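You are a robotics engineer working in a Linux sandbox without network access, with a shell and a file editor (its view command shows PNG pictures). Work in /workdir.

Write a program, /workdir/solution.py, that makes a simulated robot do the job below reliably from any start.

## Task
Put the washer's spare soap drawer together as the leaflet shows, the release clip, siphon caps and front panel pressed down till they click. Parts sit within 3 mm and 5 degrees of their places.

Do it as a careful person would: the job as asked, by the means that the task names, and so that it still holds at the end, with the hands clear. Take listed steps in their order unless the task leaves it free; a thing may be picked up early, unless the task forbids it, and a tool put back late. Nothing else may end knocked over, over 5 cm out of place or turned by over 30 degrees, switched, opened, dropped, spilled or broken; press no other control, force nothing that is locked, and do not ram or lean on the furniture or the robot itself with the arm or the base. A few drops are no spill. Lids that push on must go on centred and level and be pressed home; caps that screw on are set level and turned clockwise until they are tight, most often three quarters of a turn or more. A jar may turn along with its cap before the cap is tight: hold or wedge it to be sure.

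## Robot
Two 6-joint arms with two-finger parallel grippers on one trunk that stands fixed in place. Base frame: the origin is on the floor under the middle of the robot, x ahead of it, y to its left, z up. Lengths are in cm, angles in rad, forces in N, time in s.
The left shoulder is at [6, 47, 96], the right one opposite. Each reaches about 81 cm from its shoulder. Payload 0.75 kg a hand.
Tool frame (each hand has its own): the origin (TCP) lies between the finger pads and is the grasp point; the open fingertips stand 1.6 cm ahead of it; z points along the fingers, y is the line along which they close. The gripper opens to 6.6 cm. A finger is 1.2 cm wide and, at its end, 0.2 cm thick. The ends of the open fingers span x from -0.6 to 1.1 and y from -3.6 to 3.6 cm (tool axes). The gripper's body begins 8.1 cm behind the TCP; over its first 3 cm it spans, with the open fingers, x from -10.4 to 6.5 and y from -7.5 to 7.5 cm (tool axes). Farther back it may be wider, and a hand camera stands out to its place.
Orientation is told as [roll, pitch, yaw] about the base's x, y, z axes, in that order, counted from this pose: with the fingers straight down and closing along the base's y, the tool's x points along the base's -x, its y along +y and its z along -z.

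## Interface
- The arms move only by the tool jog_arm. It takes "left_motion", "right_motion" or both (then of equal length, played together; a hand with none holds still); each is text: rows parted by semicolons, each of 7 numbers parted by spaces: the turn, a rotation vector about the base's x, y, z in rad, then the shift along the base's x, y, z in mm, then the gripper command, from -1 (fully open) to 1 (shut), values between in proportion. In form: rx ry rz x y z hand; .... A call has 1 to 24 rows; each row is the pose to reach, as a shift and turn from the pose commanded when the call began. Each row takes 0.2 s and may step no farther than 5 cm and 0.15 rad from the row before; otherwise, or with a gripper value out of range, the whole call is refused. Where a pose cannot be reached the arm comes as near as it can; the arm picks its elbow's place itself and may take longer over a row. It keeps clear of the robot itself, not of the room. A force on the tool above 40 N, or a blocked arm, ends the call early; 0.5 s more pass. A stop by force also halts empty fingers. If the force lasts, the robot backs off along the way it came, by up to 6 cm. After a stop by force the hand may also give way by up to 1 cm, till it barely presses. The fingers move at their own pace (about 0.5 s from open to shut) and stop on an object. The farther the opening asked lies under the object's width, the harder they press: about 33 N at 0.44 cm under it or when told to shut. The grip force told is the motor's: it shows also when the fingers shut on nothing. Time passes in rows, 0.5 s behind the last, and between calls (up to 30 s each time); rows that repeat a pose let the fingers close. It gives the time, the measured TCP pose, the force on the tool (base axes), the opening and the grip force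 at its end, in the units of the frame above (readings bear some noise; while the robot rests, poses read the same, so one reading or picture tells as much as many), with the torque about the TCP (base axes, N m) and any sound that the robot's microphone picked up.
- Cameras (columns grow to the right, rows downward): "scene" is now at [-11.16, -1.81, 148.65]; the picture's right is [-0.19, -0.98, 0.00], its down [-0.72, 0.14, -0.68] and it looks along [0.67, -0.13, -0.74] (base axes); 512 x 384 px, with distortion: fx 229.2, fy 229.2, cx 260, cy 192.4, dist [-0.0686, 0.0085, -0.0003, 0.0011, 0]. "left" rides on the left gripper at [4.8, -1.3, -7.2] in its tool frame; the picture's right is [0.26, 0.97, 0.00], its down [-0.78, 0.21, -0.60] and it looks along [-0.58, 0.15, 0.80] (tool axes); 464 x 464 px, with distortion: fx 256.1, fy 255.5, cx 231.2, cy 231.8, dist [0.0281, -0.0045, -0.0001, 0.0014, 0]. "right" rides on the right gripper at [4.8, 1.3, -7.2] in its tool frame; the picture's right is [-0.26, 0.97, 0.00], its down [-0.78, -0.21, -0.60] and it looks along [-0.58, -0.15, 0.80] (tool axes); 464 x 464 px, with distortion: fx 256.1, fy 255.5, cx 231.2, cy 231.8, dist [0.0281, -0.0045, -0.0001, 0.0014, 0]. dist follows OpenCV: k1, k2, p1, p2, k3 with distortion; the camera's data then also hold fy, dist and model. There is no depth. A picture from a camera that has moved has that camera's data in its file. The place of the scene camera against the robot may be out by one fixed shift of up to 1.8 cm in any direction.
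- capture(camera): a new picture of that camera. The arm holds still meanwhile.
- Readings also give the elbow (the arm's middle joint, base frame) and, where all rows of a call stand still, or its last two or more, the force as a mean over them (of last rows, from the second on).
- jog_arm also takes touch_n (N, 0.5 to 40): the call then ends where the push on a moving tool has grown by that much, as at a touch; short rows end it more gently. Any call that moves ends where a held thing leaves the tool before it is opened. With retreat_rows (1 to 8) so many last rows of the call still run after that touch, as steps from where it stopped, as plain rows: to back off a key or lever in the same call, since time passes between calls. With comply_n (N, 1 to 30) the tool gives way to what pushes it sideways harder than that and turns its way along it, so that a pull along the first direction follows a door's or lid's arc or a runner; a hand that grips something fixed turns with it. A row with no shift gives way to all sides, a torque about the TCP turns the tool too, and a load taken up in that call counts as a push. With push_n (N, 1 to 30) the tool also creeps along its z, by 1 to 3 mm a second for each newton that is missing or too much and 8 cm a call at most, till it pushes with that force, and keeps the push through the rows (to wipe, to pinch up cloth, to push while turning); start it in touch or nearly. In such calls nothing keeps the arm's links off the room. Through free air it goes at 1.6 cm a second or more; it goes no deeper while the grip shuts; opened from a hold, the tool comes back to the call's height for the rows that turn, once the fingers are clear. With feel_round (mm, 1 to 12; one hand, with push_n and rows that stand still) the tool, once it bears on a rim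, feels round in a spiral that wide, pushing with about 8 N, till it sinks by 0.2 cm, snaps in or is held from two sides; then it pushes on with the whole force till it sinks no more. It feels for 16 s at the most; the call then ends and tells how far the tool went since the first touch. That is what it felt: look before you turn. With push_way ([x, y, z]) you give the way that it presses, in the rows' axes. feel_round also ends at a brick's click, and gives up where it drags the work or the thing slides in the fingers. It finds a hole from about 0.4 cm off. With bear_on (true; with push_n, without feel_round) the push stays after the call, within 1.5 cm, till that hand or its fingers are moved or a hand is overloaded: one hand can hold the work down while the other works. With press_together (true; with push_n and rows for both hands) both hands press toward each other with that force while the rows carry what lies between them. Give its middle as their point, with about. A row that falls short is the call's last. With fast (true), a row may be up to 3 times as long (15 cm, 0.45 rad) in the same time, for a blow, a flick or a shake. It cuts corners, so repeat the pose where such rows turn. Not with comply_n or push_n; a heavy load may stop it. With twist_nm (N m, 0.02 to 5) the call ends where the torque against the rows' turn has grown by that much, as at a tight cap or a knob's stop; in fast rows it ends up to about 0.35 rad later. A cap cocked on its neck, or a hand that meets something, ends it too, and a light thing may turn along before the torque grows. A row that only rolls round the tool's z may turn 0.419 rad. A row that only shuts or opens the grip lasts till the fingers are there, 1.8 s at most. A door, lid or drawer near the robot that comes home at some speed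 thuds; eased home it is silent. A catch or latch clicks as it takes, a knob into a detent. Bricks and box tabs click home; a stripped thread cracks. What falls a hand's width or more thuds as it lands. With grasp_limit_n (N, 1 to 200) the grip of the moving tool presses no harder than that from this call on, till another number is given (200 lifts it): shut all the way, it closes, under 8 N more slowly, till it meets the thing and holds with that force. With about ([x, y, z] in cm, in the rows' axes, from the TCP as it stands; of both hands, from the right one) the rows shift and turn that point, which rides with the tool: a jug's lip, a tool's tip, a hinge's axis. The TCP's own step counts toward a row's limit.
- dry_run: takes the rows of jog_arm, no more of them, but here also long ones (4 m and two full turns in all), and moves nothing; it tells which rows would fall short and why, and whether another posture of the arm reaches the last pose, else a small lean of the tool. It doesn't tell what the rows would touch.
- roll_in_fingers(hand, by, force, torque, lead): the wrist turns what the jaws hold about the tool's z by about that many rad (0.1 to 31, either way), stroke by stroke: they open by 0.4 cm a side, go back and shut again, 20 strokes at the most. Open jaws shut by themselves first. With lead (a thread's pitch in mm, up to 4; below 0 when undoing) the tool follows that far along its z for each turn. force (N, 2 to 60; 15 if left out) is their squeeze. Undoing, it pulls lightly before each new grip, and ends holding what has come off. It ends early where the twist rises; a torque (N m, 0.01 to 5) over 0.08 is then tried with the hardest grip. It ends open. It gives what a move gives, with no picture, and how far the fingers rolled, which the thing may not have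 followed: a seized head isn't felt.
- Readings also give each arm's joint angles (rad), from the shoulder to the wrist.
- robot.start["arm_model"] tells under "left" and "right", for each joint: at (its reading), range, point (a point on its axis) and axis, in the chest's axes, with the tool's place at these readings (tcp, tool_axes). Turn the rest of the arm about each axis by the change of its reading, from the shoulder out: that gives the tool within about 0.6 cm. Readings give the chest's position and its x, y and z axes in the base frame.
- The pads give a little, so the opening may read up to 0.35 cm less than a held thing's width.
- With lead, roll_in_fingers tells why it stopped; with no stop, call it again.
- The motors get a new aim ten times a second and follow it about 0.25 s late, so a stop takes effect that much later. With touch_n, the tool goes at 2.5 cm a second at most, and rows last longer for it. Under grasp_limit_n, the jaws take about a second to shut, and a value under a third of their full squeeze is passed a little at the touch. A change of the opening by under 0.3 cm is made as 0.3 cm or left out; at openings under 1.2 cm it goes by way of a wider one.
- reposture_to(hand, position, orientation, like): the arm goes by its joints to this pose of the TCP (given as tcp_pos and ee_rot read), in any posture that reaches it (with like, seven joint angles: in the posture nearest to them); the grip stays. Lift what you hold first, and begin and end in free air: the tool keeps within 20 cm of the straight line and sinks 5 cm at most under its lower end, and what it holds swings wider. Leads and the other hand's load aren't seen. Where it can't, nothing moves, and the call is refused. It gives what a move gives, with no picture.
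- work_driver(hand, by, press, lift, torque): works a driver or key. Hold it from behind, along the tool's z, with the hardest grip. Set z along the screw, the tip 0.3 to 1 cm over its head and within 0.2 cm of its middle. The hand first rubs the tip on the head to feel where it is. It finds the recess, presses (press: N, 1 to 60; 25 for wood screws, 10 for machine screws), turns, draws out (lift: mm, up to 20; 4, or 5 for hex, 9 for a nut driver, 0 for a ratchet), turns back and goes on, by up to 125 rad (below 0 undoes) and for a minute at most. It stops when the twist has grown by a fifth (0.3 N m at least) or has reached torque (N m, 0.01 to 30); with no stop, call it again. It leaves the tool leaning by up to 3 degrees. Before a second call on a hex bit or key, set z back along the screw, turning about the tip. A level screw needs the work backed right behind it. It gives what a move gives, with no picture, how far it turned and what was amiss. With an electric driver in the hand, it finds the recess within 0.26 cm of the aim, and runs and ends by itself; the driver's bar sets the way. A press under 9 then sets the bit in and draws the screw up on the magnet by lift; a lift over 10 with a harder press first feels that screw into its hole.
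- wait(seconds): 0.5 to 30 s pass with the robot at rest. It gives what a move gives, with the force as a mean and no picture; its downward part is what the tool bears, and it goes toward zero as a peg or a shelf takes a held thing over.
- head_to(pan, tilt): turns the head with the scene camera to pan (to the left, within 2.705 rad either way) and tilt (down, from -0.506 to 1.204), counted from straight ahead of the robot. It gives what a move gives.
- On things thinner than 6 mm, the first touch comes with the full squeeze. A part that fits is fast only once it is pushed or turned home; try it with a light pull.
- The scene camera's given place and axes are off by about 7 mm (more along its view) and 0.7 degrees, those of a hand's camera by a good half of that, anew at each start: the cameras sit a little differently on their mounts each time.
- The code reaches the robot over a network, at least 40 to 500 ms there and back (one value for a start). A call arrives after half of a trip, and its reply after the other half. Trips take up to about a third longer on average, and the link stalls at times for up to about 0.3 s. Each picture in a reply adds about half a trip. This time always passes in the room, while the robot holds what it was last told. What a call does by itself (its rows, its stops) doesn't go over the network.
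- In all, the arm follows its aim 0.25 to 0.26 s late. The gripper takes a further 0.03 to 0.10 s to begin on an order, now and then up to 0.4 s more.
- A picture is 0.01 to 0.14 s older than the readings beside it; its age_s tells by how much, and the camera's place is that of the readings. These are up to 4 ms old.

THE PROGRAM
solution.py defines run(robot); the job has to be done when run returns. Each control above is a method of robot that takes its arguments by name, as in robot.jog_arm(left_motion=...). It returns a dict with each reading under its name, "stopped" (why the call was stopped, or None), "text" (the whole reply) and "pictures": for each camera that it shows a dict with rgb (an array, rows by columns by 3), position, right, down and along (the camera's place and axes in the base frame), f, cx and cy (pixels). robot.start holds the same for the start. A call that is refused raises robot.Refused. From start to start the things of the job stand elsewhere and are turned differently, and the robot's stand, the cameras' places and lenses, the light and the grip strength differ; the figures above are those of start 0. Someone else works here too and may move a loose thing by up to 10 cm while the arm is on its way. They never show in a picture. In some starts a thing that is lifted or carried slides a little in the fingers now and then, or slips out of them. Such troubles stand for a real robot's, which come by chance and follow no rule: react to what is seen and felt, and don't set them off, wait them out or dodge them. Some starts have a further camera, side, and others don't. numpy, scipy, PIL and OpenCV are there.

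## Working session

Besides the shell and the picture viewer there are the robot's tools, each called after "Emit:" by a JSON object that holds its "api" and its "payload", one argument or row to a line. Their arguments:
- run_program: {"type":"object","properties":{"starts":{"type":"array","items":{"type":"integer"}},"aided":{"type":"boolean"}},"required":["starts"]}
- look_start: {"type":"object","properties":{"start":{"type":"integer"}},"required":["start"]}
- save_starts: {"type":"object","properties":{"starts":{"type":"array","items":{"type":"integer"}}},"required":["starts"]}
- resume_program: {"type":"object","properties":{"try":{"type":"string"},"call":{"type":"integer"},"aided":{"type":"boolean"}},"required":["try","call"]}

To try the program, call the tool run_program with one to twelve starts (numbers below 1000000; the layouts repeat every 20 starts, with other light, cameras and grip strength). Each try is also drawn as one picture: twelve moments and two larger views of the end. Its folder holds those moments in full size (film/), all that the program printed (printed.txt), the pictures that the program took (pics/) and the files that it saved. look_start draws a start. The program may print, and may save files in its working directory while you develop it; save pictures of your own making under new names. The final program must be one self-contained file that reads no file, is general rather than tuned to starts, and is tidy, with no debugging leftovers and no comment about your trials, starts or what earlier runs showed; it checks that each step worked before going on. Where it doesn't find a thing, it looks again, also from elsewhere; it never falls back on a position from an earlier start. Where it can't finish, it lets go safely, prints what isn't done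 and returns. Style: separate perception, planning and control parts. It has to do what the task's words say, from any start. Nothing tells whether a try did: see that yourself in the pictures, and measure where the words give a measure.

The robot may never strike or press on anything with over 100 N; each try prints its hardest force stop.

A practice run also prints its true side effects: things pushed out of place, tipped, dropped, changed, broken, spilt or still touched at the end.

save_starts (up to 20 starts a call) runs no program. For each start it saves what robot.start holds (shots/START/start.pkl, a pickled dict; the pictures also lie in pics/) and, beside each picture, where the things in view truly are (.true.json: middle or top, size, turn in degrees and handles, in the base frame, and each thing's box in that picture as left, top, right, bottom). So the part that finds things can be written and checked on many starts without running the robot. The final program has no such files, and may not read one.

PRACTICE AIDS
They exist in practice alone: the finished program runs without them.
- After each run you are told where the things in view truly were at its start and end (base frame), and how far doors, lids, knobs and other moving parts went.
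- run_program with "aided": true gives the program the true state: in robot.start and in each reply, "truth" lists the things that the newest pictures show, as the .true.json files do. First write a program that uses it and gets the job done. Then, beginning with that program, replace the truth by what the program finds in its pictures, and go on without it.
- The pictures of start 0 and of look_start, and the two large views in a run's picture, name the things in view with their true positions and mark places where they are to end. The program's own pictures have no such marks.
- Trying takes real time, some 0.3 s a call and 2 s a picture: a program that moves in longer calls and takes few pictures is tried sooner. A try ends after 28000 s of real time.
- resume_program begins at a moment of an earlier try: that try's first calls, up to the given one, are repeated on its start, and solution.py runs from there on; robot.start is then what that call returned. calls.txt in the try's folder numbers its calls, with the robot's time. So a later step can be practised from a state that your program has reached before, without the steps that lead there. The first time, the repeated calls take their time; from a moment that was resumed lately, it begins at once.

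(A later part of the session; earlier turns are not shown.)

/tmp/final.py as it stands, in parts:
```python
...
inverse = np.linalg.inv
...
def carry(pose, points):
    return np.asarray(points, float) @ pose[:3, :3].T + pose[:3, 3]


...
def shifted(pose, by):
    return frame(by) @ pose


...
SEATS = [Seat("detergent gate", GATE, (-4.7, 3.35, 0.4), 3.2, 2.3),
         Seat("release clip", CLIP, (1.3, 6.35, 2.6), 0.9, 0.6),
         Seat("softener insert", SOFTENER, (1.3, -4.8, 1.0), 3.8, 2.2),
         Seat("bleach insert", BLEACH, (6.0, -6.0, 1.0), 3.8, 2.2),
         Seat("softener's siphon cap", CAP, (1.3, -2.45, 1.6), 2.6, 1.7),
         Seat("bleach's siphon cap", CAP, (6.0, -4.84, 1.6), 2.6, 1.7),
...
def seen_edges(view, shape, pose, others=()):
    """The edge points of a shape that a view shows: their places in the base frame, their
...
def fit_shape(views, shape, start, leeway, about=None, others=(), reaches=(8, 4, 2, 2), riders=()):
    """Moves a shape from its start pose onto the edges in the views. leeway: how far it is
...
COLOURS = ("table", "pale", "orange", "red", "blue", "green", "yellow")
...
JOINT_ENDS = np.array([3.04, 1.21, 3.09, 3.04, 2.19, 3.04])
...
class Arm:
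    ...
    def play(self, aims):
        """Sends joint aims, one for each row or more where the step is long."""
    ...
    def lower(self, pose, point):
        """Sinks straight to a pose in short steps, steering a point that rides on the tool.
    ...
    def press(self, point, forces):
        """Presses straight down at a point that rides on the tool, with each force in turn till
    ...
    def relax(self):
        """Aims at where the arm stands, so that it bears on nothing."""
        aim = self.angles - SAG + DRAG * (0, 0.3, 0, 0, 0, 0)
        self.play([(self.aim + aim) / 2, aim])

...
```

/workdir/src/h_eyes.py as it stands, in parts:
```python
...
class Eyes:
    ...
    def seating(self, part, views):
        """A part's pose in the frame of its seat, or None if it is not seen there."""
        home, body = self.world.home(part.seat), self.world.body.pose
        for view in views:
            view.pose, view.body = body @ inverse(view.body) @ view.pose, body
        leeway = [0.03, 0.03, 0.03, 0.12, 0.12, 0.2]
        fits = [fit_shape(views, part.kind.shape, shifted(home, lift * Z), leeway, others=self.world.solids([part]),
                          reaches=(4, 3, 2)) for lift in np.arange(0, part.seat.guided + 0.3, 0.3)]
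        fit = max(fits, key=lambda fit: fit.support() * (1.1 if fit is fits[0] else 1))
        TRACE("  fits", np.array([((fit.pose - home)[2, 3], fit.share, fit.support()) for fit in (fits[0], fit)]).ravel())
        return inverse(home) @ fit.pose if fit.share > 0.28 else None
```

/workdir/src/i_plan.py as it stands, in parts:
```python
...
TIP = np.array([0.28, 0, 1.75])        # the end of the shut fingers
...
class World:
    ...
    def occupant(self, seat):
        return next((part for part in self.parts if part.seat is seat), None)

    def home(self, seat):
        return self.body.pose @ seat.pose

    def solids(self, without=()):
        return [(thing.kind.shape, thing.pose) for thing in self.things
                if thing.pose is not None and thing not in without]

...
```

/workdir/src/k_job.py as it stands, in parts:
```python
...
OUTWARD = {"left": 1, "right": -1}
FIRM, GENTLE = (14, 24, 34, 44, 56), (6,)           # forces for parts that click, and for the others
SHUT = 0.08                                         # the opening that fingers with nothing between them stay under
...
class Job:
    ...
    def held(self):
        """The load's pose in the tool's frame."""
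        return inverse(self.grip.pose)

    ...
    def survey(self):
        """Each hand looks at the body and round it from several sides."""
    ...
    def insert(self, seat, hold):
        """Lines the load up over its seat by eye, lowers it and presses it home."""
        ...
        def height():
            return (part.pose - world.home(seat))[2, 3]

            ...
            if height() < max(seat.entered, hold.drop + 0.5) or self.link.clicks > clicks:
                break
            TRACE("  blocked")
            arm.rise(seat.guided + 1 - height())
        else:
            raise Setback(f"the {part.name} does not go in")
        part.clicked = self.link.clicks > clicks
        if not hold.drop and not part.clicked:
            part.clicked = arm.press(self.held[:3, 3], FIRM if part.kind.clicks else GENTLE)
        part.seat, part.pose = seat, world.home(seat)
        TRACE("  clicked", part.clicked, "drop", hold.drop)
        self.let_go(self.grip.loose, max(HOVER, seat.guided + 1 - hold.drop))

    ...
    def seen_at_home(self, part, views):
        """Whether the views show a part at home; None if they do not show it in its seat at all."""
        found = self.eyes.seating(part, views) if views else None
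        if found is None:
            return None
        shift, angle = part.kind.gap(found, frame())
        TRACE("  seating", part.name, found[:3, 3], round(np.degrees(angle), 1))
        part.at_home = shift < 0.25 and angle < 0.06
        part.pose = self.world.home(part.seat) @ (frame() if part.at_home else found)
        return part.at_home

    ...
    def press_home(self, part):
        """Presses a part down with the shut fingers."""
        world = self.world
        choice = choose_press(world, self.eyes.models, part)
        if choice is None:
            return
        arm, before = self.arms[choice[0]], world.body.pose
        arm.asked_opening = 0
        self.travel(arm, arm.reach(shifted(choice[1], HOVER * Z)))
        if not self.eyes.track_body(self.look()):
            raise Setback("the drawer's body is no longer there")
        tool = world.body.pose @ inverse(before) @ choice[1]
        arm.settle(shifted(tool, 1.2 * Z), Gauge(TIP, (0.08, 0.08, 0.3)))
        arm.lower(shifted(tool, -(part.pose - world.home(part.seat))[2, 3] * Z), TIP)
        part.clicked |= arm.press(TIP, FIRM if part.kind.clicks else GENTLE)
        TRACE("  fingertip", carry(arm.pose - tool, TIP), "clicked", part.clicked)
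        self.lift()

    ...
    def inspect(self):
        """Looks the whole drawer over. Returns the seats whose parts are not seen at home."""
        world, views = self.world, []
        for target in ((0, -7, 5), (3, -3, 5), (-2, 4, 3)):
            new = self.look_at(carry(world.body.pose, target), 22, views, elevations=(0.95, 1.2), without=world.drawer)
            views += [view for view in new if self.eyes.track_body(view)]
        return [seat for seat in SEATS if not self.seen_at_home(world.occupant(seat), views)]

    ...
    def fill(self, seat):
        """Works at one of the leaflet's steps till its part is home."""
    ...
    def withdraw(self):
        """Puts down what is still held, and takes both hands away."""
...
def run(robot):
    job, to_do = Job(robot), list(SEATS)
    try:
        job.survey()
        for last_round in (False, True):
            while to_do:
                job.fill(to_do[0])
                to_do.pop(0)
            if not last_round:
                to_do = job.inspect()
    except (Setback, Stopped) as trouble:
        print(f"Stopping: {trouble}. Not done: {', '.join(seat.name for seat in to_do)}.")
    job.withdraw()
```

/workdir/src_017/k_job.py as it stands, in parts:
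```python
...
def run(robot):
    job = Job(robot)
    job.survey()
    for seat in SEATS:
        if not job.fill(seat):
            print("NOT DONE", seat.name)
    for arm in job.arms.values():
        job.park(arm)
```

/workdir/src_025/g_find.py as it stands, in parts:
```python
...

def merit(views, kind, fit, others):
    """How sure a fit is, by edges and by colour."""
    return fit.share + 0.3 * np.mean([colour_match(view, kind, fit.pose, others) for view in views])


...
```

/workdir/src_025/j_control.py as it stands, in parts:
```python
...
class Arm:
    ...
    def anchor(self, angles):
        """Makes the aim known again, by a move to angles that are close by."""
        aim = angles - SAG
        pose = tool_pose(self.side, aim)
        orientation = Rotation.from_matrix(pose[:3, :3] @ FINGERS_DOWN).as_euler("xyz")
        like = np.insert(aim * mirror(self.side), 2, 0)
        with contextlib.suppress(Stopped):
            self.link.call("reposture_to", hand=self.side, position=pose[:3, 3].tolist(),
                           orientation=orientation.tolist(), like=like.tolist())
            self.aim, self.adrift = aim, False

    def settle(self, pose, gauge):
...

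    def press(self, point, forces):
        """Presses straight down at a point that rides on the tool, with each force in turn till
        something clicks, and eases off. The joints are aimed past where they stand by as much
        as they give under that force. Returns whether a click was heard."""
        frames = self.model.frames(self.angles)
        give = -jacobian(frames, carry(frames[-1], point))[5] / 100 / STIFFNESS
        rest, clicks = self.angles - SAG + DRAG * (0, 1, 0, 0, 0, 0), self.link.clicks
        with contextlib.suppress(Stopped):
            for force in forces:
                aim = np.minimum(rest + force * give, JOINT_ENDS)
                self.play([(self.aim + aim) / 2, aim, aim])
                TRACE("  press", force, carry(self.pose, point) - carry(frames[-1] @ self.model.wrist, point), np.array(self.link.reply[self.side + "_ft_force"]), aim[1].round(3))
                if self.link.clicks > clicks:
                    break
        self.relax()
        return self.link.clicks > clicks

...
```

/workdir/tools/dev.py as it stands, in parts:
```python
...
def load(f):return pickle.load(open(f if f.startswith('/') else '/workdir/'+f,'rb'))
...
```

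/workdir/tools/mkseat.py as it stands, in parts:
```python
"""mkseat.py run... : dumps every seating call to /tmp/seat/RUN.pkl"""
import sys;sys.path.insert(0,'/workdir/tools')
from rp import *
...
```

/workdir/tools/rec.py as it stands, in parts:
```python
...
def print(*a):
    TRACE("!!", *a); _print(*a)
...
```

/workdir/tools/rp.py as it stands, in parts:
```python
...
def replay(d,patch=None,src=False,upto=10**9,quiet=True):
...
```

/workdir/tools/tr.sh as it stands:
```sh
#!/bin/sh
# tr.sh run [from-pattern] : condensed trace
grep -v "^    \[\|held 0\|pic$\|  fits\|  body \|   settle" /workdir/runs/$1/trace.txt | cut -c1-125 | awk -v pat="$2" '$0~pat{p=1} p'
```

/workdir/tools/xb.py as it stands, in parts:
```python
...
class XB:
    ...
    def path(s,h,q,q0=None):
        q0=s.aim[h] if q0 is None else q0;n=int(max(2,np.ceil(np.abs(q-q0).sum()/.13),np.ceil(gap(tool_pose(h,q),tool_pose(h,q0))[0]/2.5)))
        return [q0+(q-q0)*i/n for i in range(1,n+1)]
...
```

```bash
cd /workdir && sed -n 95,164p src/c_parts.py; sed -n 1,110p src/i_plan.py; cat tools/rp.py; python3 - <<'E'
import pickle,numpy as np
L=pickle.load(open('runs/026_start168/rec.pkl','rb'))
for j in range(417,426):
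    n,k,o=L[j]
    print(j,n,str(k)[-70:],o.get('left_tcp_pos'),o.get('left_ft_force'),o.get('heard'),o.get('stopped'))
E
```

```text
    rests = [0 * X, QUARTER * X, QUARTER * Y, np.pi * X]
    return Kind("orange", Shape(boxes, step=0.15), 2, rests, pinches, [(0, 0, 5.6)])


def make_clip():
    pinches = [((0, 0, z), axis, width, cost + extra) for z, cost in ((1.15, 0), (1.45, 0.3), (1.9, 1.1))
               for axis, width, extra in ((X, 2.4, 0), (Y, 3.2, 0.2))] + [((0, 0, 1.1), Z, 2.2, 0.7)]
    pinches += [((0, 0, 0.8), X, 2.4, 2.0), ((0, 0, 0.8), Y, 3.2, 2.0)]
    ribs = [((-0.8, y + side * 0.08, 2.22), (0.8, y + side * 0.08, 2.22))
            for y in (-0.9, -0.3, 0.3, 0.9) for side in BOTH]
    socket, seam = rectangle(0.45, 0.95, 0), rectangle(1.18, 1.58, 1.03)
    shape = Shape([(-1.18, 1.18, -1.58, 1.58, 0, 2.2)], lines=ribs + socket + seam, step=0.1)
    return Kind("red", shape, 2, [0 * X, QUARTER * X, QUARTER * Y, np.pi * X], pinches, [(0, 0, 2.2)], clicks=True)


def make_insert(colour, half, tube):
    boxes = [(-2.15, 2.15, -half, half, 0, 0.3)]
    boxes += [(side * 1.84, side * 2.15, -half, half, 0, 3.8) for side in BOTH]
    boxes += [(-1.84, 1.84, side * (half - 0.31), side * half, 0, 3.8) for side in BOTH]
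    shape = Shape(boxes, [(0, tube, 0.42, 0.1, 3.2)], [(0, tube, 0.2, 3.2)], step=0.15)
    pinches = [((0, y, z), X, 4.3, cost + 0.1 * abs(y))
               for y in (0, 2 - half, half - 2) for z, cost in ((2.6, 0), (3.1, 0.4))]
    pinches += [((0, side * (half - 0.15), 3.0), Y, 0.3, 0.8) for side in BOTH]
    pinches += [((0, 0, 1.9), X, 4.3, 0.5)] + [((side * 1.5, 0, 1.9), Z, 3.8, 1.0) for side in BOTH]
    rests = [0 * X, np.pi * X] + [side * QUARTER * axis for side in BOTH for axis in (X, Y)]
    presses = [(0, side * (half - 0.15), 3.8) for side in BOTH] + [(side * 2.0, 0, 3.8) for side in BOTH]
    return Kind(colour, shape, 1, rests, pinches, presses)


def make_cap():
    tube, collar = (0, 0, 0.91, 0, 4.8), (0, 0, 1.15, 2.04, 2.2)
    shape = Shape(rods=[tube, collar], rings=[(0, 0, 0.58, 0)], step=0.12)
    pinches = [((0, 0, z), X, 1.8, cost) for z, cost in ((3.5, 0), (3.1, 0.1), (3.9, 0.3), (0.9, 2.0))]
    return Kind("pale", shape, 24, [0 * X, QUARTER * X, np.pi * X], pinches, [(0, 0, 4.8)],
                clicks=True, core=Shape(rods=[tube]))


def make_panel():
    boxes = [(-9.45, 9.45, -0.87, 0.5, 0, 7.15), (-5.5, 5.5, -1.2, -0.87, 1.6, 3.2)]
    for x, side in itertools.product((-5.5, 5.5), BOTH):
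        boxes += [(x + side * 0.23, x + side * 0.97, 0.93, 1.2, 0, 4.55),
                  (x + side * 0.69, x + side * 0.97, 0.5, 0.93, 0, 4.55)]
    pinches = [((x, -0.19, z), Y, 1.4, cost + 0.15 * abs(x)) for x in (0, -3, 3) for z, cost in ((5.6, 0), (6.2, 0.4))]
    pinches += [((x, 1.32, 3.3), X, 1.95, 1.0) for x in (-5.5, 5.5)]
    return Kind("pale", Shape(boxes), 1, [0 * X, np.radians(95) * X], pinches,
                [(x, -0.19, 7.15) for x in (0, -5.5, 5.5)], clicks=True, telling=Y)


BODY, GATE, CLIP, CAP, PANEL = make_body(), make_gate(), make_clip(), make_cap(), make_panel()
SOFTENER, BLEACH = make_insert("blue", 4.5, 2.35), make_insert("green", 3.3, 1.16)


class Seat:
    """A part's place in the body. guided and entered: how far above it the part first meets
    its guides, and is surely in all of them; aside and play: where the middle of their mouth
    lies, and by how much it may be missed."""

    def __init__(self, name, kind, place, guided, entered, aside=0 * X, play=(0.07, 0.07, 0.3)):
        self.name, self.kind, self.pose = name, kind, frame(place)
        self.guided, self.entered, self.aside, self.play = guided, entered, aside, play


# The leaflet's steps, in its order.
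SEATS = [Seat("detergent gate", GATE, (-4.7, 3.35, 0.4), 3.2, 2.3),
         Seat("release clip", CLIP, (1.3, 6.35, 2.6), 0.9, 0.6),
         Seat("softener insert", SOFTENER, (1.3, -4.8, 1.0), 3.8, 2.2),
         Seat("bleach insert", BLEACH, (6.0, -6.0, 1.0), 3.8, 2.2),
         Seat("softener's siphon cap", CAP, (1.3, -2.45, 1.6), 2.6, 1.7),
         Seat("bleach's siphon cap", CAP, (6.0, -4.84, 1.6), 2.6, 1.7),
         Seat("front panel", PANEL, (0, -10.9, 0), 4.8, 3.4, aside=-0.08 * Y, play=(0.15, 0.055, 0.3))]


# ======================================================================================
# Planning: what stands where, and the room that a hand needs
# ======================================================================================

PINCH = np.array([0.28, 0, 1.25])      # the point of the tool that is brought onto a pinch
TIP = np.array([0.28, 0, 1.75])        # the end of the shut fingers
PALM = np.concatenate([box_skin(box, 1.5) for box in (
    (-4.5, 4.0, -7.5, 7.5, -15, -8.1), (3.0, 6.5, -3.5, 3.5, -11, -6.8), (-10.4, -4.5, -3.2, 3.2, -14, -8.1),
    (-3, 3, -3, 3, -23, -15))])
TRUNK_FRONT, TRUNK_TOP = 18.0, 84.0


@functools.lru_cache(maxsize=None)
def hand_points(opening):
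    """Points on the outside of a hand, in the tool frame."""
    points = [PALM]
    for z in (1.75, 1.5, 1.25, 1.0, 0.7, 0.4, 0, -0.5, -1, -1.6, -2.3, -3, -3.8, -4.6, -5.5, -6.4, -7.3):
        x0, x1, y0, y1 = (np.interp(-z, -FINGER_SECTIONS[:, 0], column) for column in FINGER_SECTIONS[:, 1:].T)
        points.append([(x, side * (y + opening / 2), z)
                       for x in np.linspace(x0, x1, 4) for y in (y0, y1) for side in BOTH])
    return np.concatenate(points)


HAND_CORNERS = hand_points(2.0)[ConvexHull(hand_points(2.0)).vertices]


def clearance_among(solids, points, most):
    for shape, pose in solids:
        most = min(most, shape.clearance(carry(inverse(pose), points), max(most, 0)))
    return most


class World:
    def __init__(self):
        self.table = 74.0
        self.body = Thing("drawer body", BODY)
        self.parts = [Thing("siphon cap" if seat.kind is CAP else seat.name, seat.kind) for seat in SEATS]
        self.things = [self.body] + self.parts
        self.ground = None
        self.body_in_doubt = True

    @property
    def loose(self):
        return [part for part in self.parts if part.pose is not None and not part.seat]

    @property
    def drawer(self):
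        """The body and the parts that are in it."""
        return [self.body] + [part for part in self.parts if part.seat]

    @property
    def assembled(self):
        """The body and the parts that have been seen at home in it."""
        return [self.body] + [part for part in self.parts if part.at_home]

    @property
    def riders(self):
        return [(part.kind.shape.thinned(0.3), part.seat.pose) for part in self.assembled[1:]]

    def occupant(self, seat):
        return next((part for part in self.parts if part.seat is seat), None)

    def home(self, seat):
        return self.body.pose @ seat.pose

    def solids(self, without=()):
        return [(thing.kind.shape, thing.pose) for thing in self.things
                if thing.pose is not None and thing not in without]

    def without(self, things):
        other = copy.copy(self)
        other.things = [thing for thing in self.things if thing not in things]
        return other

    def move(self, thing, pose):
        """Takes a new pose of a thing; with the body goes all that sits in it."""
        move = pose @ inverse(thing.pose)
        for moved in self.drawer if thing is self.body else [thing]:
            moved.pose = move @ moved.pose

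    def doubt(self, thing):
        """Marks a thing as one that has to be found anew."""
        if thing is self.body:
            self.body_in_doubt = True
        else:
            thing.lose()

    def clearance(self, points, without=(), most=2.5):
        """How near points come to the things, to what else stands about, to the trunk and to
        the leaning leaflet. Until the table is mapped, all that is near it counts as taken."""
        x, _, z = points.T
        leaflet = self.ground.leaflet if self.ground else 64
        least = min(most, np.min(0.9 * (leaflet - x) + 0.33 * (z - self.table)),
                    np.min(np.maximum(x - TRUNK_FRONT, z - TRUNK_TOP)))
        if not self.ground:
            return min(least, self.headroom(points) - 9)
        points = points[z < self.table + 15]
        if not len(points):
            return least
        return clearance_among(self.solids(without), points, min(least, self.ground.clearance(points)))

    def clearance_without(self, thing):
        return lambda points, most: self.clearance(points, [thing], most)

    def headroom(self, points):
        return points[:, 2].min() - self.table

    def lift_needed(self, points, without, least):
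"""replay(dir, patch=None, src=None): runs the recorded solution (or src) against the recorded replies; returns its namespace"""
import pickle,sys,glob,os,re,traceback,io,contextlib
os.environ['OMP_NUM_THREADS']='1'
import numpy as np,cv2
class End(BaseException):pass
class Fake:
    class Refused(Exception):pass
    def __init__(s,log,upto):s.log=log;s.start=log[0][2];s.i=0;s.upto=upto
    def __getattr__(s,name):
        def call(**k):
            s.i+=1
            if s.i>=min(len(s.log),s.upto) :raise End('end at %d'%s.i)
            if s.log[s.i][0]!=name:raise End(f'diverged at {s.i}: {name} vs {s.log[s.i][0]}')
            if isinstance(s.log[s.i][2],str):raise s.Refused(s.log[s.i][2])
            return s.log[s.i][2]
        return call
def replay(d,patch=None,src=False,upto=10**9,quiet=True):
    d=glob.glob('/workdir/runs/'+d)[0]
    code=''.join(open(f).read() for f in sorted(glob.glob('/workdir/src/*.py'))) if src else open(d+'/solution.py').read().split('# ---- development only')[0]
    ns={'TRACE':(lambda *a:None) if quiet else print,'SAY':(lambda *a:None) if quiet else print};exec(compile(code,'sol','exec'),ns);f=Fake(pickle.load(open(d+'/rec.pkl','rb')),upto);ns['fake']=f
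    J=ns['Job'];i0=J.__init__
    def init(s,r):i0(s,r);ns['job']=s
    J.__init__=init
    if patch:patch(ns)
    np.set_printoptions(precision=2,suppress=True,linewidth=200)
    if quiet:ns['print']=lambda *a,**k:None
    try:ns['run'](f)
    except (End,Exception) as e:
        tb=e.__traceback__;ns['frames']={}
        while tb:ns['frames'][tb.tb_frame.f_code.co_name]=tb.tb_frame.f_locals;tb=tb.tb_next
        print('replay:',repr(e))
    return ns
def overlay(ns,view,items,z=2,crop=None,title=''):
    im=view.rgb[:,:,::-1].copy();im[view.blocked]*=0.8
    im=np.clip((im/np.percentile(im,99))**0.8*230,0,255)
    im=cv2.resize(im.astype(np.uint8),None,fx=z,fy=z,interpolation=cv2.INTER_CUBIC);allp=[]
    for k,(sh,T) in enumerate(items):
        px=ns['seen_edges'](view,sh,T,[o for j,o in enumerate(items) if j!=k])[1];allp.append(px)
        for u,v in px:cv2.circle(im,(int(((u+.5)*z-.5)*16),int(((v+.5)*z-.5)*16)),11,[(255,255,0),(0,255,255),(255,0,255),(0,0,255)][min(k,3)],-1,cv2.LINE_AA,4)
    if crop:
        c=np.array(crop[1:]) if len(crop)>1 else (allp[0].min(0)+allp[0].max(0))/2 if len(allp[0]) else np.array([232,232])
        im=cv2.getRectSubPix(im,(int(crop[0]*z),)*2,tuple(np.round(c*z)-.5))
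    cv2.putText(im,title,(5,16),0,.5,(0,255,255),1);return im
def sheet(ims,cols,out='/workdir/v/a.png'):
    ims=list(ims)
    while len(ims)%cols:ims.append(ims[0]*0)
    cv2.imwrite(out,np.vstack([np.hstack(ims[i:i+cols]) for i in range(0,len(ims),cols)]))
417 jog_arm 2 1.00000; 0.00010 -0.00013 0.00028 0.00643 0.24345 -1.82539 1.00000'} [33.32, 10.65, 83.19] [1.3, -2.0, 11.2] None None
418 jog_arm  1.00000; 0.00010 -0.00014 0.00030 -0.04280 0.31288 -1.86085 1.00000'} [33.33, 10.65, 83.18] [1.8, -1.7, 13.8] None None
419 jog_arm 3 1.00000; 0.02181 0.02012 0.00051 -3.23178 4.26006 -6.87753 1.00000'} [33.33, 10.66, 83.18] [1.7, -3.0, 18.1] None None
420 jog_arm 8 1.00000; 0.02063 0.01712 0.00017 -3.90486 4.58828 -9.77228 1.00000'} [33.33, 10.67, 83.17] [2.5, -3.3, 29.0] None None
421 jog_arm 9 1.00000; 0.02063 0.01711 0.00019 -4.04099 4.76332 -9.57189 1.00000'} [33.31, 10.67, 83.17] [-2.4, 2.9, 37.5] None None
422 jog_arm 9 1.00000; 0.02064 0.01710 0.00020 -4.17328 4.93372 -9.36629 1.00000'} [33.29, 10.72, 83.2] [-1.1, 2.1, 0.1] None stopped in row 3 (left hand): the force on the tool passed its limit at 43 N (the readings are from after the stop); the commanded pose is now the measured one
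423 jog_arm  1.00000; -0.01916 -0.01527 0.00006 2.78223 -3.49096 9.48734 1.00000'} [33.36, 10.62, 83.25] [3.8, -5.4, -3.1] None None
424 jog_arm .00000; -0.02110 -0.01568 -0.00606 1.46795 -2.82001 46.13971 1.00000'} [33.68, 10.24, 87.69] [1.5, -2.7, -6.0] None None
425 capture {'camera': 'left'} None None None None
```

```bash
cd /workdir && sh tools/tr.sh 026_start168 "^front panel" | head -70; python3 - <<'E'
import pickle,numpy as np
L=pickle.load(open('runs/026_start168/rec.pkl','rb'))
for j in range(395,450):
    n,k,o=L[j]
    s='left'
    if n=='capture':print(j,[(t['name'][-6:],t['centre'],t['yaw'],t['tilt']) for t in o['truth'] if 'panel' in t['name'] or 'body' in t['name']])
    elif o.get('heard') or o.get('stopped'):print(j,n,o.get('left_tcp_pos'),o.get('left_ft_force'),o.get('heard'),o.get('stopped'))
E
```

```text
front panel [('r', 4, 1.95), ('r', 5, 1.95)] t 151.0
  confirm 0.72 1.02 272 [ 0.04 -0.02 -0.06]
  grasp [-0.03  0.06  0.01] opening 1.8 1.95
  taken 0.6 [ 0.05  0.02 -0.02]
  SLID 0.55 8 12 [-0.01 -0.03 -0.11] [-1.71  0.05 -0.06]
  down [0.07 0.07 0.07]
slide drawer body [-12.   6.] 0.0
  grasp [-0.02  0.12 -0.1 ] opening 0.24 0.3
body search False [45.67  7.84 73.78]
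detergent gate [('l', 0, 1.4), ('l', 0, 1.4)] t 268.1
  confirm 0.73 0.93 368 [ 0.05  0.03 -0.01]
  grasp [ 0.04  0.07 -0.01] opening 1.28 1.4
  taken 0.65 [-0.01 -0.01  0.  ]
  miss [ 0.03 -0.08  5.48] [-0.76 -0.06 -0.11]
  miss [-0.   -0.03  3.62] [-0.11  0.32  0.08]
  miss [-0.    0.02  0.12] [-0.57  0.09  0.01]
  press 6 [-0.01  0.06 -0.05] [ 6.2 -4.2 13.1] 0.931
  clicked False drop 0.0
  seating detergent gate [-0.01  0.01  0.08] 0.2
release clip [('r', 10, 2.4), ('r', 10, 2.4), ('l', 30, 2.4), ('l', 30, 2.4)] t 319.9
  confirm 0.54 0.82 411 [-0.08 -0.12 -0.01]
  grasp [0.02 0.01 0.03] opening 2.28 2.4
  taken 0.47 [-0.05 -0.12  0.02]
  down [0.04 0.02 0.07]
release clip [('l', 30, 2.4), ('l', 30, 2.4)] t 361.4
  confirm 0.73 1.01 413 [-0.02  0.13 -0.  ]
  grasp [ 0.04  0.02 -0.05] opening 2.32 2.4
  taken 0.76 [ 0.02 -0.1   0.04]
  miss [-0.08 -0.21  3.26] [-1.09 -0.21  0.36]
  SLID 0.67 9 50 [ 0.01  0.01 -0.18] [-0.7   0.24  0.18]
  miss [-0.01  0.02  1.15] [-0.77  0.33  0.01]
  miss [-0.05 -0.01  0.2 ] [-1.41  0.62  0.75]
  press 14 [-0.05  0.06 -0.11] [ 2.6 -2.3 16.2] 0.889
# 179 jog_arm snap None False
  press 24 [-0.04  0.05 -0.2 ] [ 0.6 -0.1 28.3] 0.911
  clicked True drop 0.0
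  seating release clip [-0.04 -0.06  0.09] 2.5
softener insert [('l', 1, 4.3), ('l', 0, 4.3)] t 403.9
  confirm 0.86 1.14 414 [ 0.04 -0.09  0.03]
  grasp [ 0.03 -0.01  0.05] opening 4.16 4.3
  taken 0.76 [-0.02 -0.    0.04]
  miss [ 0.14 -0.15  6.32] [-0.52 -0.74  0.43]
  miss [-0.02 -0.04  4.31] [ 0.08 -0.22 -0.21]
  miss [-0.02 -0.03  0.81] [-0.18 -0.45  0.14]
  clicked False drop 0.75
  seating softener insert [ 0.    0.   -0.03] 0.6
bleach insert [('r', 10, 0.3), ('r', 10, 0.3)] t 444.2
  confirm 0.75 1.04 454 [0.19 0.03 0.07]
  grasp [ 0.14  0.08 -0.02] opening 0.2 0.3
  taken 0.65 [ 0.1   0.06 -0.15]
  SLID 0.5 13 31 [ 0.    0.02 -0.47] [-0.2   0.59  0.4 ]
  miss [-0.08  0.17  5.78] [-0.62  0.29  0.19]
  miss [ 0.   -0.03  4.2 ] [ 0.48  0.09 -0.09]
  miss [ 0.06 -0.01  0.19] [ 0.37 -0.28  0.1 ]
  press 6 [ 0.05 -0.06 -0.19] [-4.2 -4.   9.1] 1.039
  clicked False drop 0.0
  seating bleach insert [0.15 0.02 0.14] 1.3
siphon cap [('r', 30, 1.8), ('r', 30, 1.8)] t 501.6
  confirm 0.6 0.84 211 [ 0.17 -0.   -0.03]
  grasp [ 0.01  0.04 -0.03] opening 1.68 1.8
  taken 0.57 [0.21 0.04 0.01]
  SLID 0.65 5 17 [-0.   -0.01 -0.16] [ 0.3  -0.12 -0.01]
  miss [ 0.06 -0.05  4.91] [0.18 0.46 0.15]
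  miss [-0.05  0.02  3.14] [0.03 0.01 0.44]
  miss [ 0.01 -0.04  0.11] [ 0.1  -0.05  0.57]
  press 14 [ 0.04 -0.03 -0.14] [ 2.9  4.5 18.1] 0.937
# 280 jog_arm snap None False
  press 24 [ 0.01 -0.07 -0.29] [-1.2 -2.1 24.9] 0.96
  clicked True drop 0.0
  seating siphon cap [-0.03 -0.01 -0.07] 1.3
396 [('r body', [44.6, 8.1, 76.4], -99.0, 0), (' panel', [33.8, 9.7, 77.7], -99.0, 0)]
399 [('r body', [44.6, 8.1, 76.4], -99.0, 0), (' panel', [33.8, 9.7, 77.7], -99.0, 0)]
401 [('r body', [44.6, 8.1, 76.4], -99.0, 0), (' panel', [33.8, 9.7, 77.7], -99.0, 0)]
403 [('r body', [44.6, 8.1, 76.4], -99.0, 0), (' panel', [33.8, 9.7, 77.7], -99.0, 0)]
404 [('r body', [44.6, 8.1, 76.4], -99.0, 0), (' panel', [33.8, 9.7, 77.7], -99.0, 0)]
406 [('r body', [44.6, 8.1, 76.4], -99.0, 0), (' panel', [33.8, 9.7, 77.7], -99.0, 0)]
408 [('r body', [44.6, 8.1, 76.4], -99.0, 0), (' panel', [33.8, 9.7, 77.7], -99.0, 0)]
411 [('r body', [44.6, 8.1, 76.4], -99.0, 0), (' panel', [33.8, 9.7, 77.7], -99.0, 0)]
422 jog_arm [33.29, 10.72, 83.2] [-1.1, 2.1, 0.1] None stopped in row 3 (left hand): the force on the tool passed its limit at 43 N (the readings are from after the stop); the commanded pose is now the measured one
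425 [('r body', [44.6, 7.9, 76.4], -98.0, 0), (' panel', [33.8, 9.5, 77.7], -98.0, 0)]Traceback (most recent call last):
  File "<stdin>", line 4, in <module>
IndexError: list index out of range
```

```bash
cd /workdir && grep -v "^    \[\|   settle" runs/026_start168/trace.txt | tail -75 | cut -c1-130
```

```text
  grasp [-0.01 -0.03  0.04] opening 1.8 1.95
# 344 pic
  taken 0.71 [ 0.06  0.   -0.04]
# 347 pic
  held 0.78 39 39 [ 0.05 -0.03  0.03] [ 0.37  0.53 -0.65]
  down [0.03 0.03 0.22]
front panel [('r', 20, 1.4), ('r', 20, 1.4)] t 663.7
# 359 pic
  confirm 0.62 0.86 362 [-0.08  0.16  0.01]
  grasp [0.05 0.   0.01] opening 1.32 1.4
# 370 pic
  taken 0.62 [-0.01 -0.06 -0.01]
# 374 pic
  held 0.57 7 7 [ 0.    0.01 -0.02] [ 0.24 -0.21  0.03]
  body 0.66 494 [ 0.01 -0.03 -0.03]
  miss [ 0.15 -0.08  7.02] [-0.42 -0.01  0.14]
# 379 pic
  SLID 0.64 0 7 [-0.   -0.01 -0.71] [ 0.29 -0.15 -0.19]
  body 0.6 421 [ 0.02 -0.04  0.02]
  miss [-0.11 -0.1   4.62] [ 0.3  -0.06 -0.12]
# 391 pic
  held 0.68 8 8 [0.   0.   0.01] [-0.23 -0.04  0.02]
  body 0.55 239 [-0.11 -0.01  0.02]
  miss [-0.07  0.02  0.1 ] [ 0.57 -0.24  0.05]
# 392 jog_arm snap None False
  press 14 [ 0.03 -0.07 -0.16] [-1.  -2.  17.1] 0.928
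  clicked True drop 0.0
# 396 pic
  body 0.62 461 [ 0.01  0.04 -0.04]
  fits [  0.11   0.8  121.33   0.11   0.8  121.33]
  seating front panel [0.02 0.01 0.11] 0.1
# 399 pic
  body 0.6 1419 [0.15 0.15 0.1 ]
# 401 pic
  body 0.61 1510 [-0.05 -0.03  0.05]
# 403 pic
  body 0.67 1294 [-0.02  0.02  0.02]
  fits [  0.08   0.66 116.95   0.07   0.67 129.11]
  seating detergent gate [-0.04  0.01  0.07] 0.2
  fits [-0.03  0.51 73.25 -0.03  0.51 73.25]
  seating release clip [ 0.   -0.02 -0.03] 0.6
  fits [  0.     0.84 250.78   0.     0.84 250.78]
  seating softener insert [ 0.03 -0.03  0.  ] 0.1
  fits [ -0.     0.79 129.1   -0.     0.79 129.1 ]
  seating bleach insert [-0.03 -0.03 -0.  ] 0.2
  fits [-0.07  0.65 60.46 -0.07  0.65 60.46]
  seating siphon cap [ 0.01 -0.02 -0.07] 0.3
  fits [-0.03  0.64 31.27 -0.03  0.64 31.27]
  seating siphon cap [-0.02 -0.06 -0.03] 0.7
  fits [ -0.01   0.62 164.81   0.3    0.7  195.13]
  seating front panel [ 0.1  -0.05  0.31] 1.0
# 404 pic
  body 0.69 1209 [-0.  0. -0.]
  fits [ 0.15  0.39 13.19  0.3   0.7  34.82]
  seating front panel [ 0.06 -0.05  0.3 ] 1.0
# 406 pic
  body 0.73 482 [ 0.   -0.06 -0.02]
  fits [-0.04  0.5  73.95  0.27  0.5  85.6 ]
  seating front panel [-0.03 -0.05  0.27] 1.0
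# 408 pic
  body 0.5 898 [ 0.05  0.08 -0.01]
  fits [ -0.     0.59 192.     0.26   0.62 226.72]
  seating front panel [-0.02  0.    0.26] 1.5
# 411 pic
  body 0.61 397 [-0.08  0.01 -0.03]
  press 14 [0.   0.01 0.  ] [ 1.7 -3.  18.1] 0.561
  press 24 [ 0.    0.02 -0.01] [ 2.5 -3.3 29. ] 0.577
  press 34 [-0.02  0.02 -0.01] [-2.4  2.9 37.5] 0.594
# 422 jog_arm None stopped in row 3 (left hand): the force on the tool passed its limit at 43 N (the readings are from after the s
  fingertip [ 0.05 -0.12 -0.  ] clicked True
# 425 pic
  body 0.51 441 [ 0.04 -0.17  0.04]
  fits [  0.     0.74 113.94   0.     0.74 113.94]
  seating front panel [-0.01 -0.13  0.  ] 0.9
!! calls 430 pics 80 cpu 99
```

```bash
cd /workdir && python3 - <<'E'
import re,glob,collections,numpy as np
res=collections.defaultdict(list)
for d in sorted(glob.glob('runs/02[1-6]_start*')):
    try:T=open(d+'/trace.txt').read().split('\n')
    except: continue
    part=None;last=None;miss=None
    for l in T:
        m=re.match(r'^([a-z][a-z ]+) \[\(',l)
        if m:part=m.group(1)
        m=re.match(r'  miss \[(.*?)\]',l)
        if m:miss=float(m.group(1).split()[2])
        m=re.match(r'  press (\d+) \[(.*?)\] \[(.*?)\]',l)
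        if m:last=(int(m.group(1)),float(m.group(2).split()[2]),float(m.group(3).split()[2]))
        if l.startswith('  clicked') and last:
            res[part].append((d[5:],l.split()[1],*last,miss));last=None
        if l.startswith('  fingertip') and last:
            res['tip '+str(part)].append((d[5:],l.split()[-1],*last,0));last=None
for p,r in res.items():
    print(p,len(r),collections.Counter((x[1],x[2]) for x in r))
    e=np.array([x[3]+x[5] for x in r]);print('   end below home',np.percentile(e,[0,5,50,95,100]).round(2),[x for x in r if x[3]+x[5]<-0.5][:6])
E
```

```text
detergent gate 69 Counter({('False', 6): 69})
   end below home [-0.02  0.01  0.06  0.13  0.14] []
release clip 67 Counter({('True', 24): 52, ('True', 14): 9, ('True', 34): 6})
   end below home [-0.29 -0.09 -0.01  0.12  0.19] []
siphon cap 129 Counter({('True', 24): 64, ('True', 14): 46, ('True', 34): 18, ('True', 44): 1})
   end below home [-0.37 -0.3  -0.16 -0.02  0.29] []
front panel 58 Counter({('True', 14): 58})
   end below home [-0.24 -0.12 -0.03  0.12  0.15] []
softener insert 4 Counter({('False', 6): 4})
   end below home [-0.02 -0.02  0.02  0.29  0.33] []
bleach insert 7 Counter({('False', 6): 7})
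   end below home [-0.01 -0.01  0.15  0.36  0.37] []
tip siphon cap 7 Counter({('True', 24): 3, ('True', 14): 2, ('True', 56): 2})
   end below home [-6.16 -6.12 -0.14 -0.11 -0.1 ] [('026_start173', 'True', 56, -6.03, 22.8, 0), ('026_start173', 'True', 56, -6.16, 23.4, 0)]
tip front panel 4 Counter({('True', 56): 2, ('True', 34): 1, ('False', 6): 1})
   end below home [-6.04 -6.03 -3.24 -0.08 -0.01] [('026_start173', 'True', 56, -5.99, 21.0, 0), ('026_start173', 'True', 56, -6.04, 17.4, 0)]
```

```bash
cd /workdir && cat > /tmp/u7.py <<'E'
import sys;sys.path.insert(0,'/workdir/tools')
from rp import *
def patch(ns):
    E=ns['Eyes'];s0=E.seating
    def seating(s,part,views):
        r=s0(s,part,views)
        pose=s.world.home(part.seat)@(r if r is not None else np.eye(4));hits=[]
        for v in views:
            px=ns['seen_edges'](v,part.kind.shape,pose,s.world.solids([part]))[1]
            own=cv2.dilate((v.labels==ns['COLOURS'].index(part.kind.colour)).astype(np.uint8),np.ones((5,5),np.uint8))
            c=np.round(px).astype(int);hits+=list(own[c[:,1],c[:,0]])
        print(sys.argv[1],ns['fake'].i,part.kind.colour,part.name[-6:],len(views),len(hits),round(np.mean(hits),2) if hits else None,None if r is None else r[:3,3].round(2),flush=True)
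        return r
    E.seating=seating
replay(sys.argv[1],patch)
E
ls -d runs/026* | sed 's/runs.//' | OMP_NUM_THREADS=1 timeout 570 xargs -P2 -I{} sh -c 'python3 /tmp/u7.py {} > /tmp/u7_{}.txt 2>&1'; cat /tmp/u7_026*.txt | grep -v "pale\|replay" | sort -k7 -n | head -30; cat /tmp/u7_026*.txt | grep -c .
```

```text
026_start173 419 blue insert 3 1032 0.0 [ 0.23 -0.03  0.29]
026_start173 420 blue insert 1 632 0.0 [-0.59  0.19  3.18]
026_start173 423 blue insert 2 660 0.0 [-0.08 -0.01  0.34]
026_start173 440 blue insert 1 288 0.0 [ 0.05  0.09 -0.21]
026_start173 425 blue insert 3 1081 0.05 [-0.12  0.1   0.8 ]
026_start173 239 green insert 1 302 0.81 [-0.04  0.03  0.66]
026_start161 491 blue insert 3 1015 0.91 [-0.03  0.07 -0.02]
026_start170 444 blue insert 3 1012 0.95 [-0.    0.05 -0.  ]
026_start161 491 green insert 3 731 0.96 [-0.09  0.02  0.01]
026_start173 195 blue insert 1 416 0.97 [-0.06  0.06  0.03]
026_start161 190 blue insert 1 397 0.98 [ 0.08  0.01 -0.03]
026_start167 226 green insert 1 326 0.98 [-0.02  0.04  0.06]
026_start170 281 blue insert 1 387 0.98 [0.   0.04 0.04]
026_start175 389 blue insert 3 874 0.98 [-0.04 -0.04  0.  ]
026_start140 420 blue insert 3 900 0.99 [-0.04 -0.07  0.02]
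026_start164 429 blue insert 3 825 0.99 [ 0.05 -0.03  0.01]
026_start167 392 blue insert 3 921 0.99 [-0.05  0.04  0.03]
026_start168 403 blue insert 3 886 0.99 [ 0.03 -0.03  0.  ]
026_start170 444 green insert 3 597 0.99 [-0.    0.02  0.01]
026_start173 241 green insert 2 577 0.99 [-0.   -0.01 -0.02]
026_start174 316 blue insert 3 904 0.99 [ 0.04 -0.09  0.03]
026_start174 316 green insert 3 822 0.99 [-0.03  0.03  0.02]
026_start178 358 blue insert 3 876 0.99 [-0.02 -0.03 -0.  ]
026_start179 235 green insert 1 343 0.99 [-0.05  0.04 -0.  ]
026_start140 215 blue insert 1 389 1.0 [ 0.04 -0.01 -0.03]
026_start140 249 green insert 1 319 1.0 [ 0.02 -0.02  0.01]
026_start140 420 green insert 3 671 1.0 [ 0.04 -0.14  0.03]
026_start160 170 blue insert 1 420 1.0 [0.   0.01 0.02]
026_start160 204 green insert 1 357 1.0 [-0.02  0.08  0.  ]
026_start160 378 blue insert 3 906 1.0 [-0.04  0.03  0.  ]
195
```

```bash
cd /workdir && cat /tmp/u7_026*.txt | grep "pale" | sort -k8 -n | awk '{print}' | sed 's/on cap/cap/' | sort -k7 -n | head -24
```

```text
026_start175 389 pale cap 3 406 0.39 [-0.07  0.02 -0.06]
026_start179 457 pale cap 3 336 0.41 [-0.03 -0.   -0.06]
026_start168 403 pale cap 3 335 0.43 [-0.02 -0.06 -0.03]
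026_start174 316 pale cap 3 497 0.44 [-0.04  0.04 -0.09]
026_start178 358 pale cap 3 501 0.46 [-0.03 -0.05 -0.1 ]
026_start167 392 pale cap 3 508 0.51 [-0.02  0.02 -0.07]
026_start173 368 pale cap 1 171 0.52 [ 0.06 -0.    0.05]
026_start164 429 pale cap 3 350 0.54 [ 0.03 -0.02 -0.08]
026_start164 353 pale cap 1 132 0.56 [ 0.05 -0.02 -0.1 ]
026_start170 444 pale cap 3 417 0.57 [-0.02 -0.01 -0.09]
026_start168 330 pale cap 1 199 0.58 [-0.05 -0.02 -0.01]
026_start178 260 pale cap 1 190 0.59 [-0.03 -0.03 -0.03]
026_start174 272 pale cap 1 183 0.6 [-0.06  0.01  0.01]
026_start161 491 pale cap 3 425 0.61 [-0.06  0.04 -0.09]
026_start160 332 pale cap 1 202 0.63 [ 0.03  0.   -0.06]
026_start161 401 pale cap 1 170 0.64 [-0.06  0.01 -0.07]
026_start179 362 pale cap 1 148 0.64 [ 0.03 -0.04 -0.16]
026_start167 343 pale cap 1 199 0.66 [ 0.04 -0.   -0.01]
026_start175 294 pale cap 1 183 0.66 [-0.06 -0.01 -0.04]
026_start140 371 pale cap 1 200 0.67 [ 0.04 -0.   -0.05]
026_start140 420 pale cap 3 477 0.67 [ 0.07 -0.04 -0.1 ]
026_start160 378 pale cap 3 470 0.68 [ 0.04 -0.06 -0.08]
026_start173 419 pale cap 3 451 0.69 [ 0.03 -0.05 -0.13]
026_start161 384 pale cap 1 151 0.7 [ 0.07 -0.04 -0.09]
```

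```bash
cd /workdir && cp -r src src_026 && python3 - <<'E'
import sys
sys.path.insert(0,'/workdir/tools'); from ed import sub
sub('j','''    def press(self, point, forces):
        """Presses straight down at a point that rides on the tool, with each force in turn till
        something clicks, and eases off. The joints are aimed past where they stand by as much
        as they give under that force. Returns whether a click was heard."""
''','''    def press(self, point, forces, way):
        """Presses straight down at a point that rides on the tool, with each force in turn till
        something clicks or the point has sunk farther than `way`. The joints are aimed past where
        they stand by as much as they give under that force. Each push is eased in the same call,
        so that no overload between calls shifts the aim. Returns whether a click was heard."""
''')
sub('j','''        with contextlib.suppress(Stopped):
            for force in forces:
                aim = np.minimum(rest + force * give, JOINT_ENDS)
                self.play([(self.aim + aim) / 2, aim, aim])
''','''        lowest = carry(self.pose, point)[2] - way
        with contextlib.suppress(Stopped):
            for force in forces:
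                aim, eased = (np.minimum(rest + level * give, JOINT_ENDS) for level in (force, min(force, 8)))
                self.play([(self.aim + aim) / 2, aim, aim, aim, aim, (aim + eased) / 2, eased])
''')
sub('j','''                if self.link.clicks > clicks:
                    break
        self.relax()''','''                if self.link.clicks > clicks or carry(self.pose, point)[2] < lowest:
                    break
        self.relax()''')
sub('k','FIRM, GENTLE = (14, 24, 34, 44, 56), (6,)           # forces','FIRM, GENTLE = (14, 24, 34, 50), (6,)               # forces')
sub('k','''arm.press(self.held[:3, 3], FIRM if part.kind.clicks else GENTLE)''','''arm.press(self.held[:3, 3], FIRM if part.kind.clicks else GENTLE, height() + 0.8)''')
sub('k','''        arm.lower(shifted(tool, -(part.pose - world.home(part.seat))[2, 3] * Z), TIP)
        part.clicked |= arm.press(TIP, FIRM if part.kind.clicks else GENTLE)
''','''        arm.lower(shifted(tool, -(part.pose - world.home(part.seat))[2, 3] * Z), TIP)
        forces = FIRM[:2] if part.clicked else FIRM if part.kind.clicks else GENTLE
        part.clicked |= arm.press(TIP, forces, carry(arm.pose - tool, TIP)[2] + height + 0.8)
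''')
sub('k','''        arm.lower(shifted(tool, -(part.pose - world.home(part.seat))[2, 3] * Z), TIP)
''','''        height = (part.pose - world.home(part.seat))[2, 3]
        arm.lower(shifted(tool, -height * Z), TIP)
''')
sub('k','''        if found is None:
            return None
''','''        if found is None:
            part.at_home = False
            return None
''')
sub('k','''    job, to_do = Job(robot), list(SEATS)
    try:
        job.survey()
        for last_round in (False, True):
            while to_do:
                job.fill(to_do[0])
                to_do.pop(0)
            if not last_round:
                to_do = job.inspect()
    except (Setback, Stopped) as trouble:
        print(f"Stopping: {trouble}. Not done: {', '.join(seat.name for seat in to_do)}.")
    job.withdraw()''','''    job = Job(robot)
    try:
        job.survey()
        for seat in SEATS:
            job.fill(seat)
        for seat in job.inspect():
            job.fill(seat)
    except (Setback, Stopped) as trouble:
        print(f"Stopping: {trouble}.")
    job.withdraw()
    unfinished = [seat.name for seat in SEATS if not job.world.is_filled(seat)]
    print(f"Not done, or not made sure of: {', '.join(unfinished)}." if unfinished else "The drawer is put together.")''')
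sub('i','''    def home(self, seat):
''','''    def is_filled(self, seat):
        """Whether a seat's part has been seen at home, and heard to click if it is one that does."""
        part = self.occupant(seat)
        return bool(part and part.at_home and (part.clicked or not part.kind.clicks))

    def home(self, seat):
''')
sub('g','''def merit(views''','''def edges_in_colour(views, kind, pose, others):
    """The share of a part's edge points in sight that have its colour beside them."""
    hits = []
    for view in views:
        own = ndimage.maximum_filter(view.labels == COLOURS.index(kind.colour), 5)
        columns, rows = np.round(seen_edges(view, kind.shape, pose, others)[1]).astype(int).T
        hits += list(own[rows, columns])
    return sum(hits) / max(len(hits), 1)


def merit(views''')
sub('h','''        leeway = [0.03, 0.03, 0.03, 0.12, 0.12, 0.2]
        fits = [fit_shape(views, part.kind.shape, shifted(home, lift * Z), leeway, others=self.world.solids([part]),
                          reaches=(4, 3, 2)) for lift in np.arange(0, part.seat.guided + 0.3, 0.3)]
''','''        leeway, others = [0.03, 0.03, 0.03, 0.12, 0.12, 0.2], self.world.solids([part])
        fits = [fit_shape(views, part.kind.shape, shifted(home, lift * Z), leeway, None, others, (4, 3, 2))
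                for lift in np.arange(0, part.seat.guided + 0.3, 0.3)]
''')
sub('h','''        return inverse(home) @ fit.pose if fit.share > 0.28 else None''','''        in_colour = part.kind.colour == "pale" or edges_in_colour(views, part.kind, fit.pose, others) > 0.3
        return inverse(home) @ fit.pose if fit.share > 0.28 and in_colour else None''')
E
grep -n "def secure" -A12 src/k_job.py; cat tools/mk.sh tools/rec.py
```

```text
367:    def secure(self, part):
368-        """Sees to it that a part in its seat is home. One that stays high is to be put in anew."""
369-        for presses_left in (2, 1, 0):
370-            seated = self.check_seating(part)
371-            if (seated and (part.clicked or not part.kind.clicks)) or ((seated or part.clicked) and not presses_left):
372-                return
373-            if presses_left:
374-                self.press_home(part)
375-        part.seat, part.at_home = None, False
376-        raise Setback(f"the {part.name} stays above its seat")
377-
378-    def inspect(self):
379-        """Looks the whole drawer over. Returns the seats whose parts are not seen at home."""
cd /workdir; cat src/*.py "$@" tools/rec.py > solution.py; python3 -c "import ast;ast.parse(open('solution.py').read())"


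# ---- development only: records every call and reply
import pickle as _pickle, time as _time, traceback as _tb
np.set_printoptions(precision=2, suppress=True, linewidth=200)
class _Rec:
    def __init__(s, robot):
        s._r = robot; s.start = robot.start; s.Refused = robot.Refused; s.log = [("start", {}, robot.start)]
    def __getattr__(s, name):
        def call(**k):
            try:
                o = getattr(s._r, name)(**k)
            except s.Refused as e:
                s.log.append((name, k, str(e))); raise
            s.log.append((name, k, o))
            if o.get("heard") or o.get("stopped") or "out of reach" in o["text"]: TRACE("#", len(s.log) - 1, name, o.get("heard"), o.get("stopped"), "out of reach" in o["text"])
            if name == "capture": TRACE("#", len(s.log) - 1, "pic")
            return o
        return call
_run = run
def run(robot):
    r = _Rec(robot); t = _time.process_time()
    try:
        _run(r)
    except Exception:
        print(_tb.format_exc()[-1500:])
    finally:
        _pickle.dump(r.log, open("rec.pkl", "wb"))
        print("calls", len(r.log), "pics", sum(n == "capture" for n, _, _ in r.log), "cpu %.0f" % (_time.process_time() - t))
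_lines = []
def TRACE(*a):
    _lines.append(" ".join(str(x) for x in a))
def SAY(*a):
    TRACE(*a)
_print = print
def print(*a):
    TRACE("!!", *a); _print(*a)
_run2 = run
def run(robot):
    try:
        _run2(robot)
    finally:
        open("trace.txt", "w").write("\n".join(_lines))
```

```bash
cd /workdir && python3 - <<'E'
import sys
sys.path.insert(0,'/workdir/tools'); from ed import sub
sub('k','''            if (seated and (part.clicked or not part.kind.clicks)) or ((seated or part.clicked) and not presses_left):''','''            if self.world.is_filled(part.seat) or ((seated or part.clicked) and not presses_left):''')
E
printf '\nFIRM = (50,)\n' > /tmp/over.py; sh tools/mk.sh /tmp/over.py
```

```text
(no output)
```

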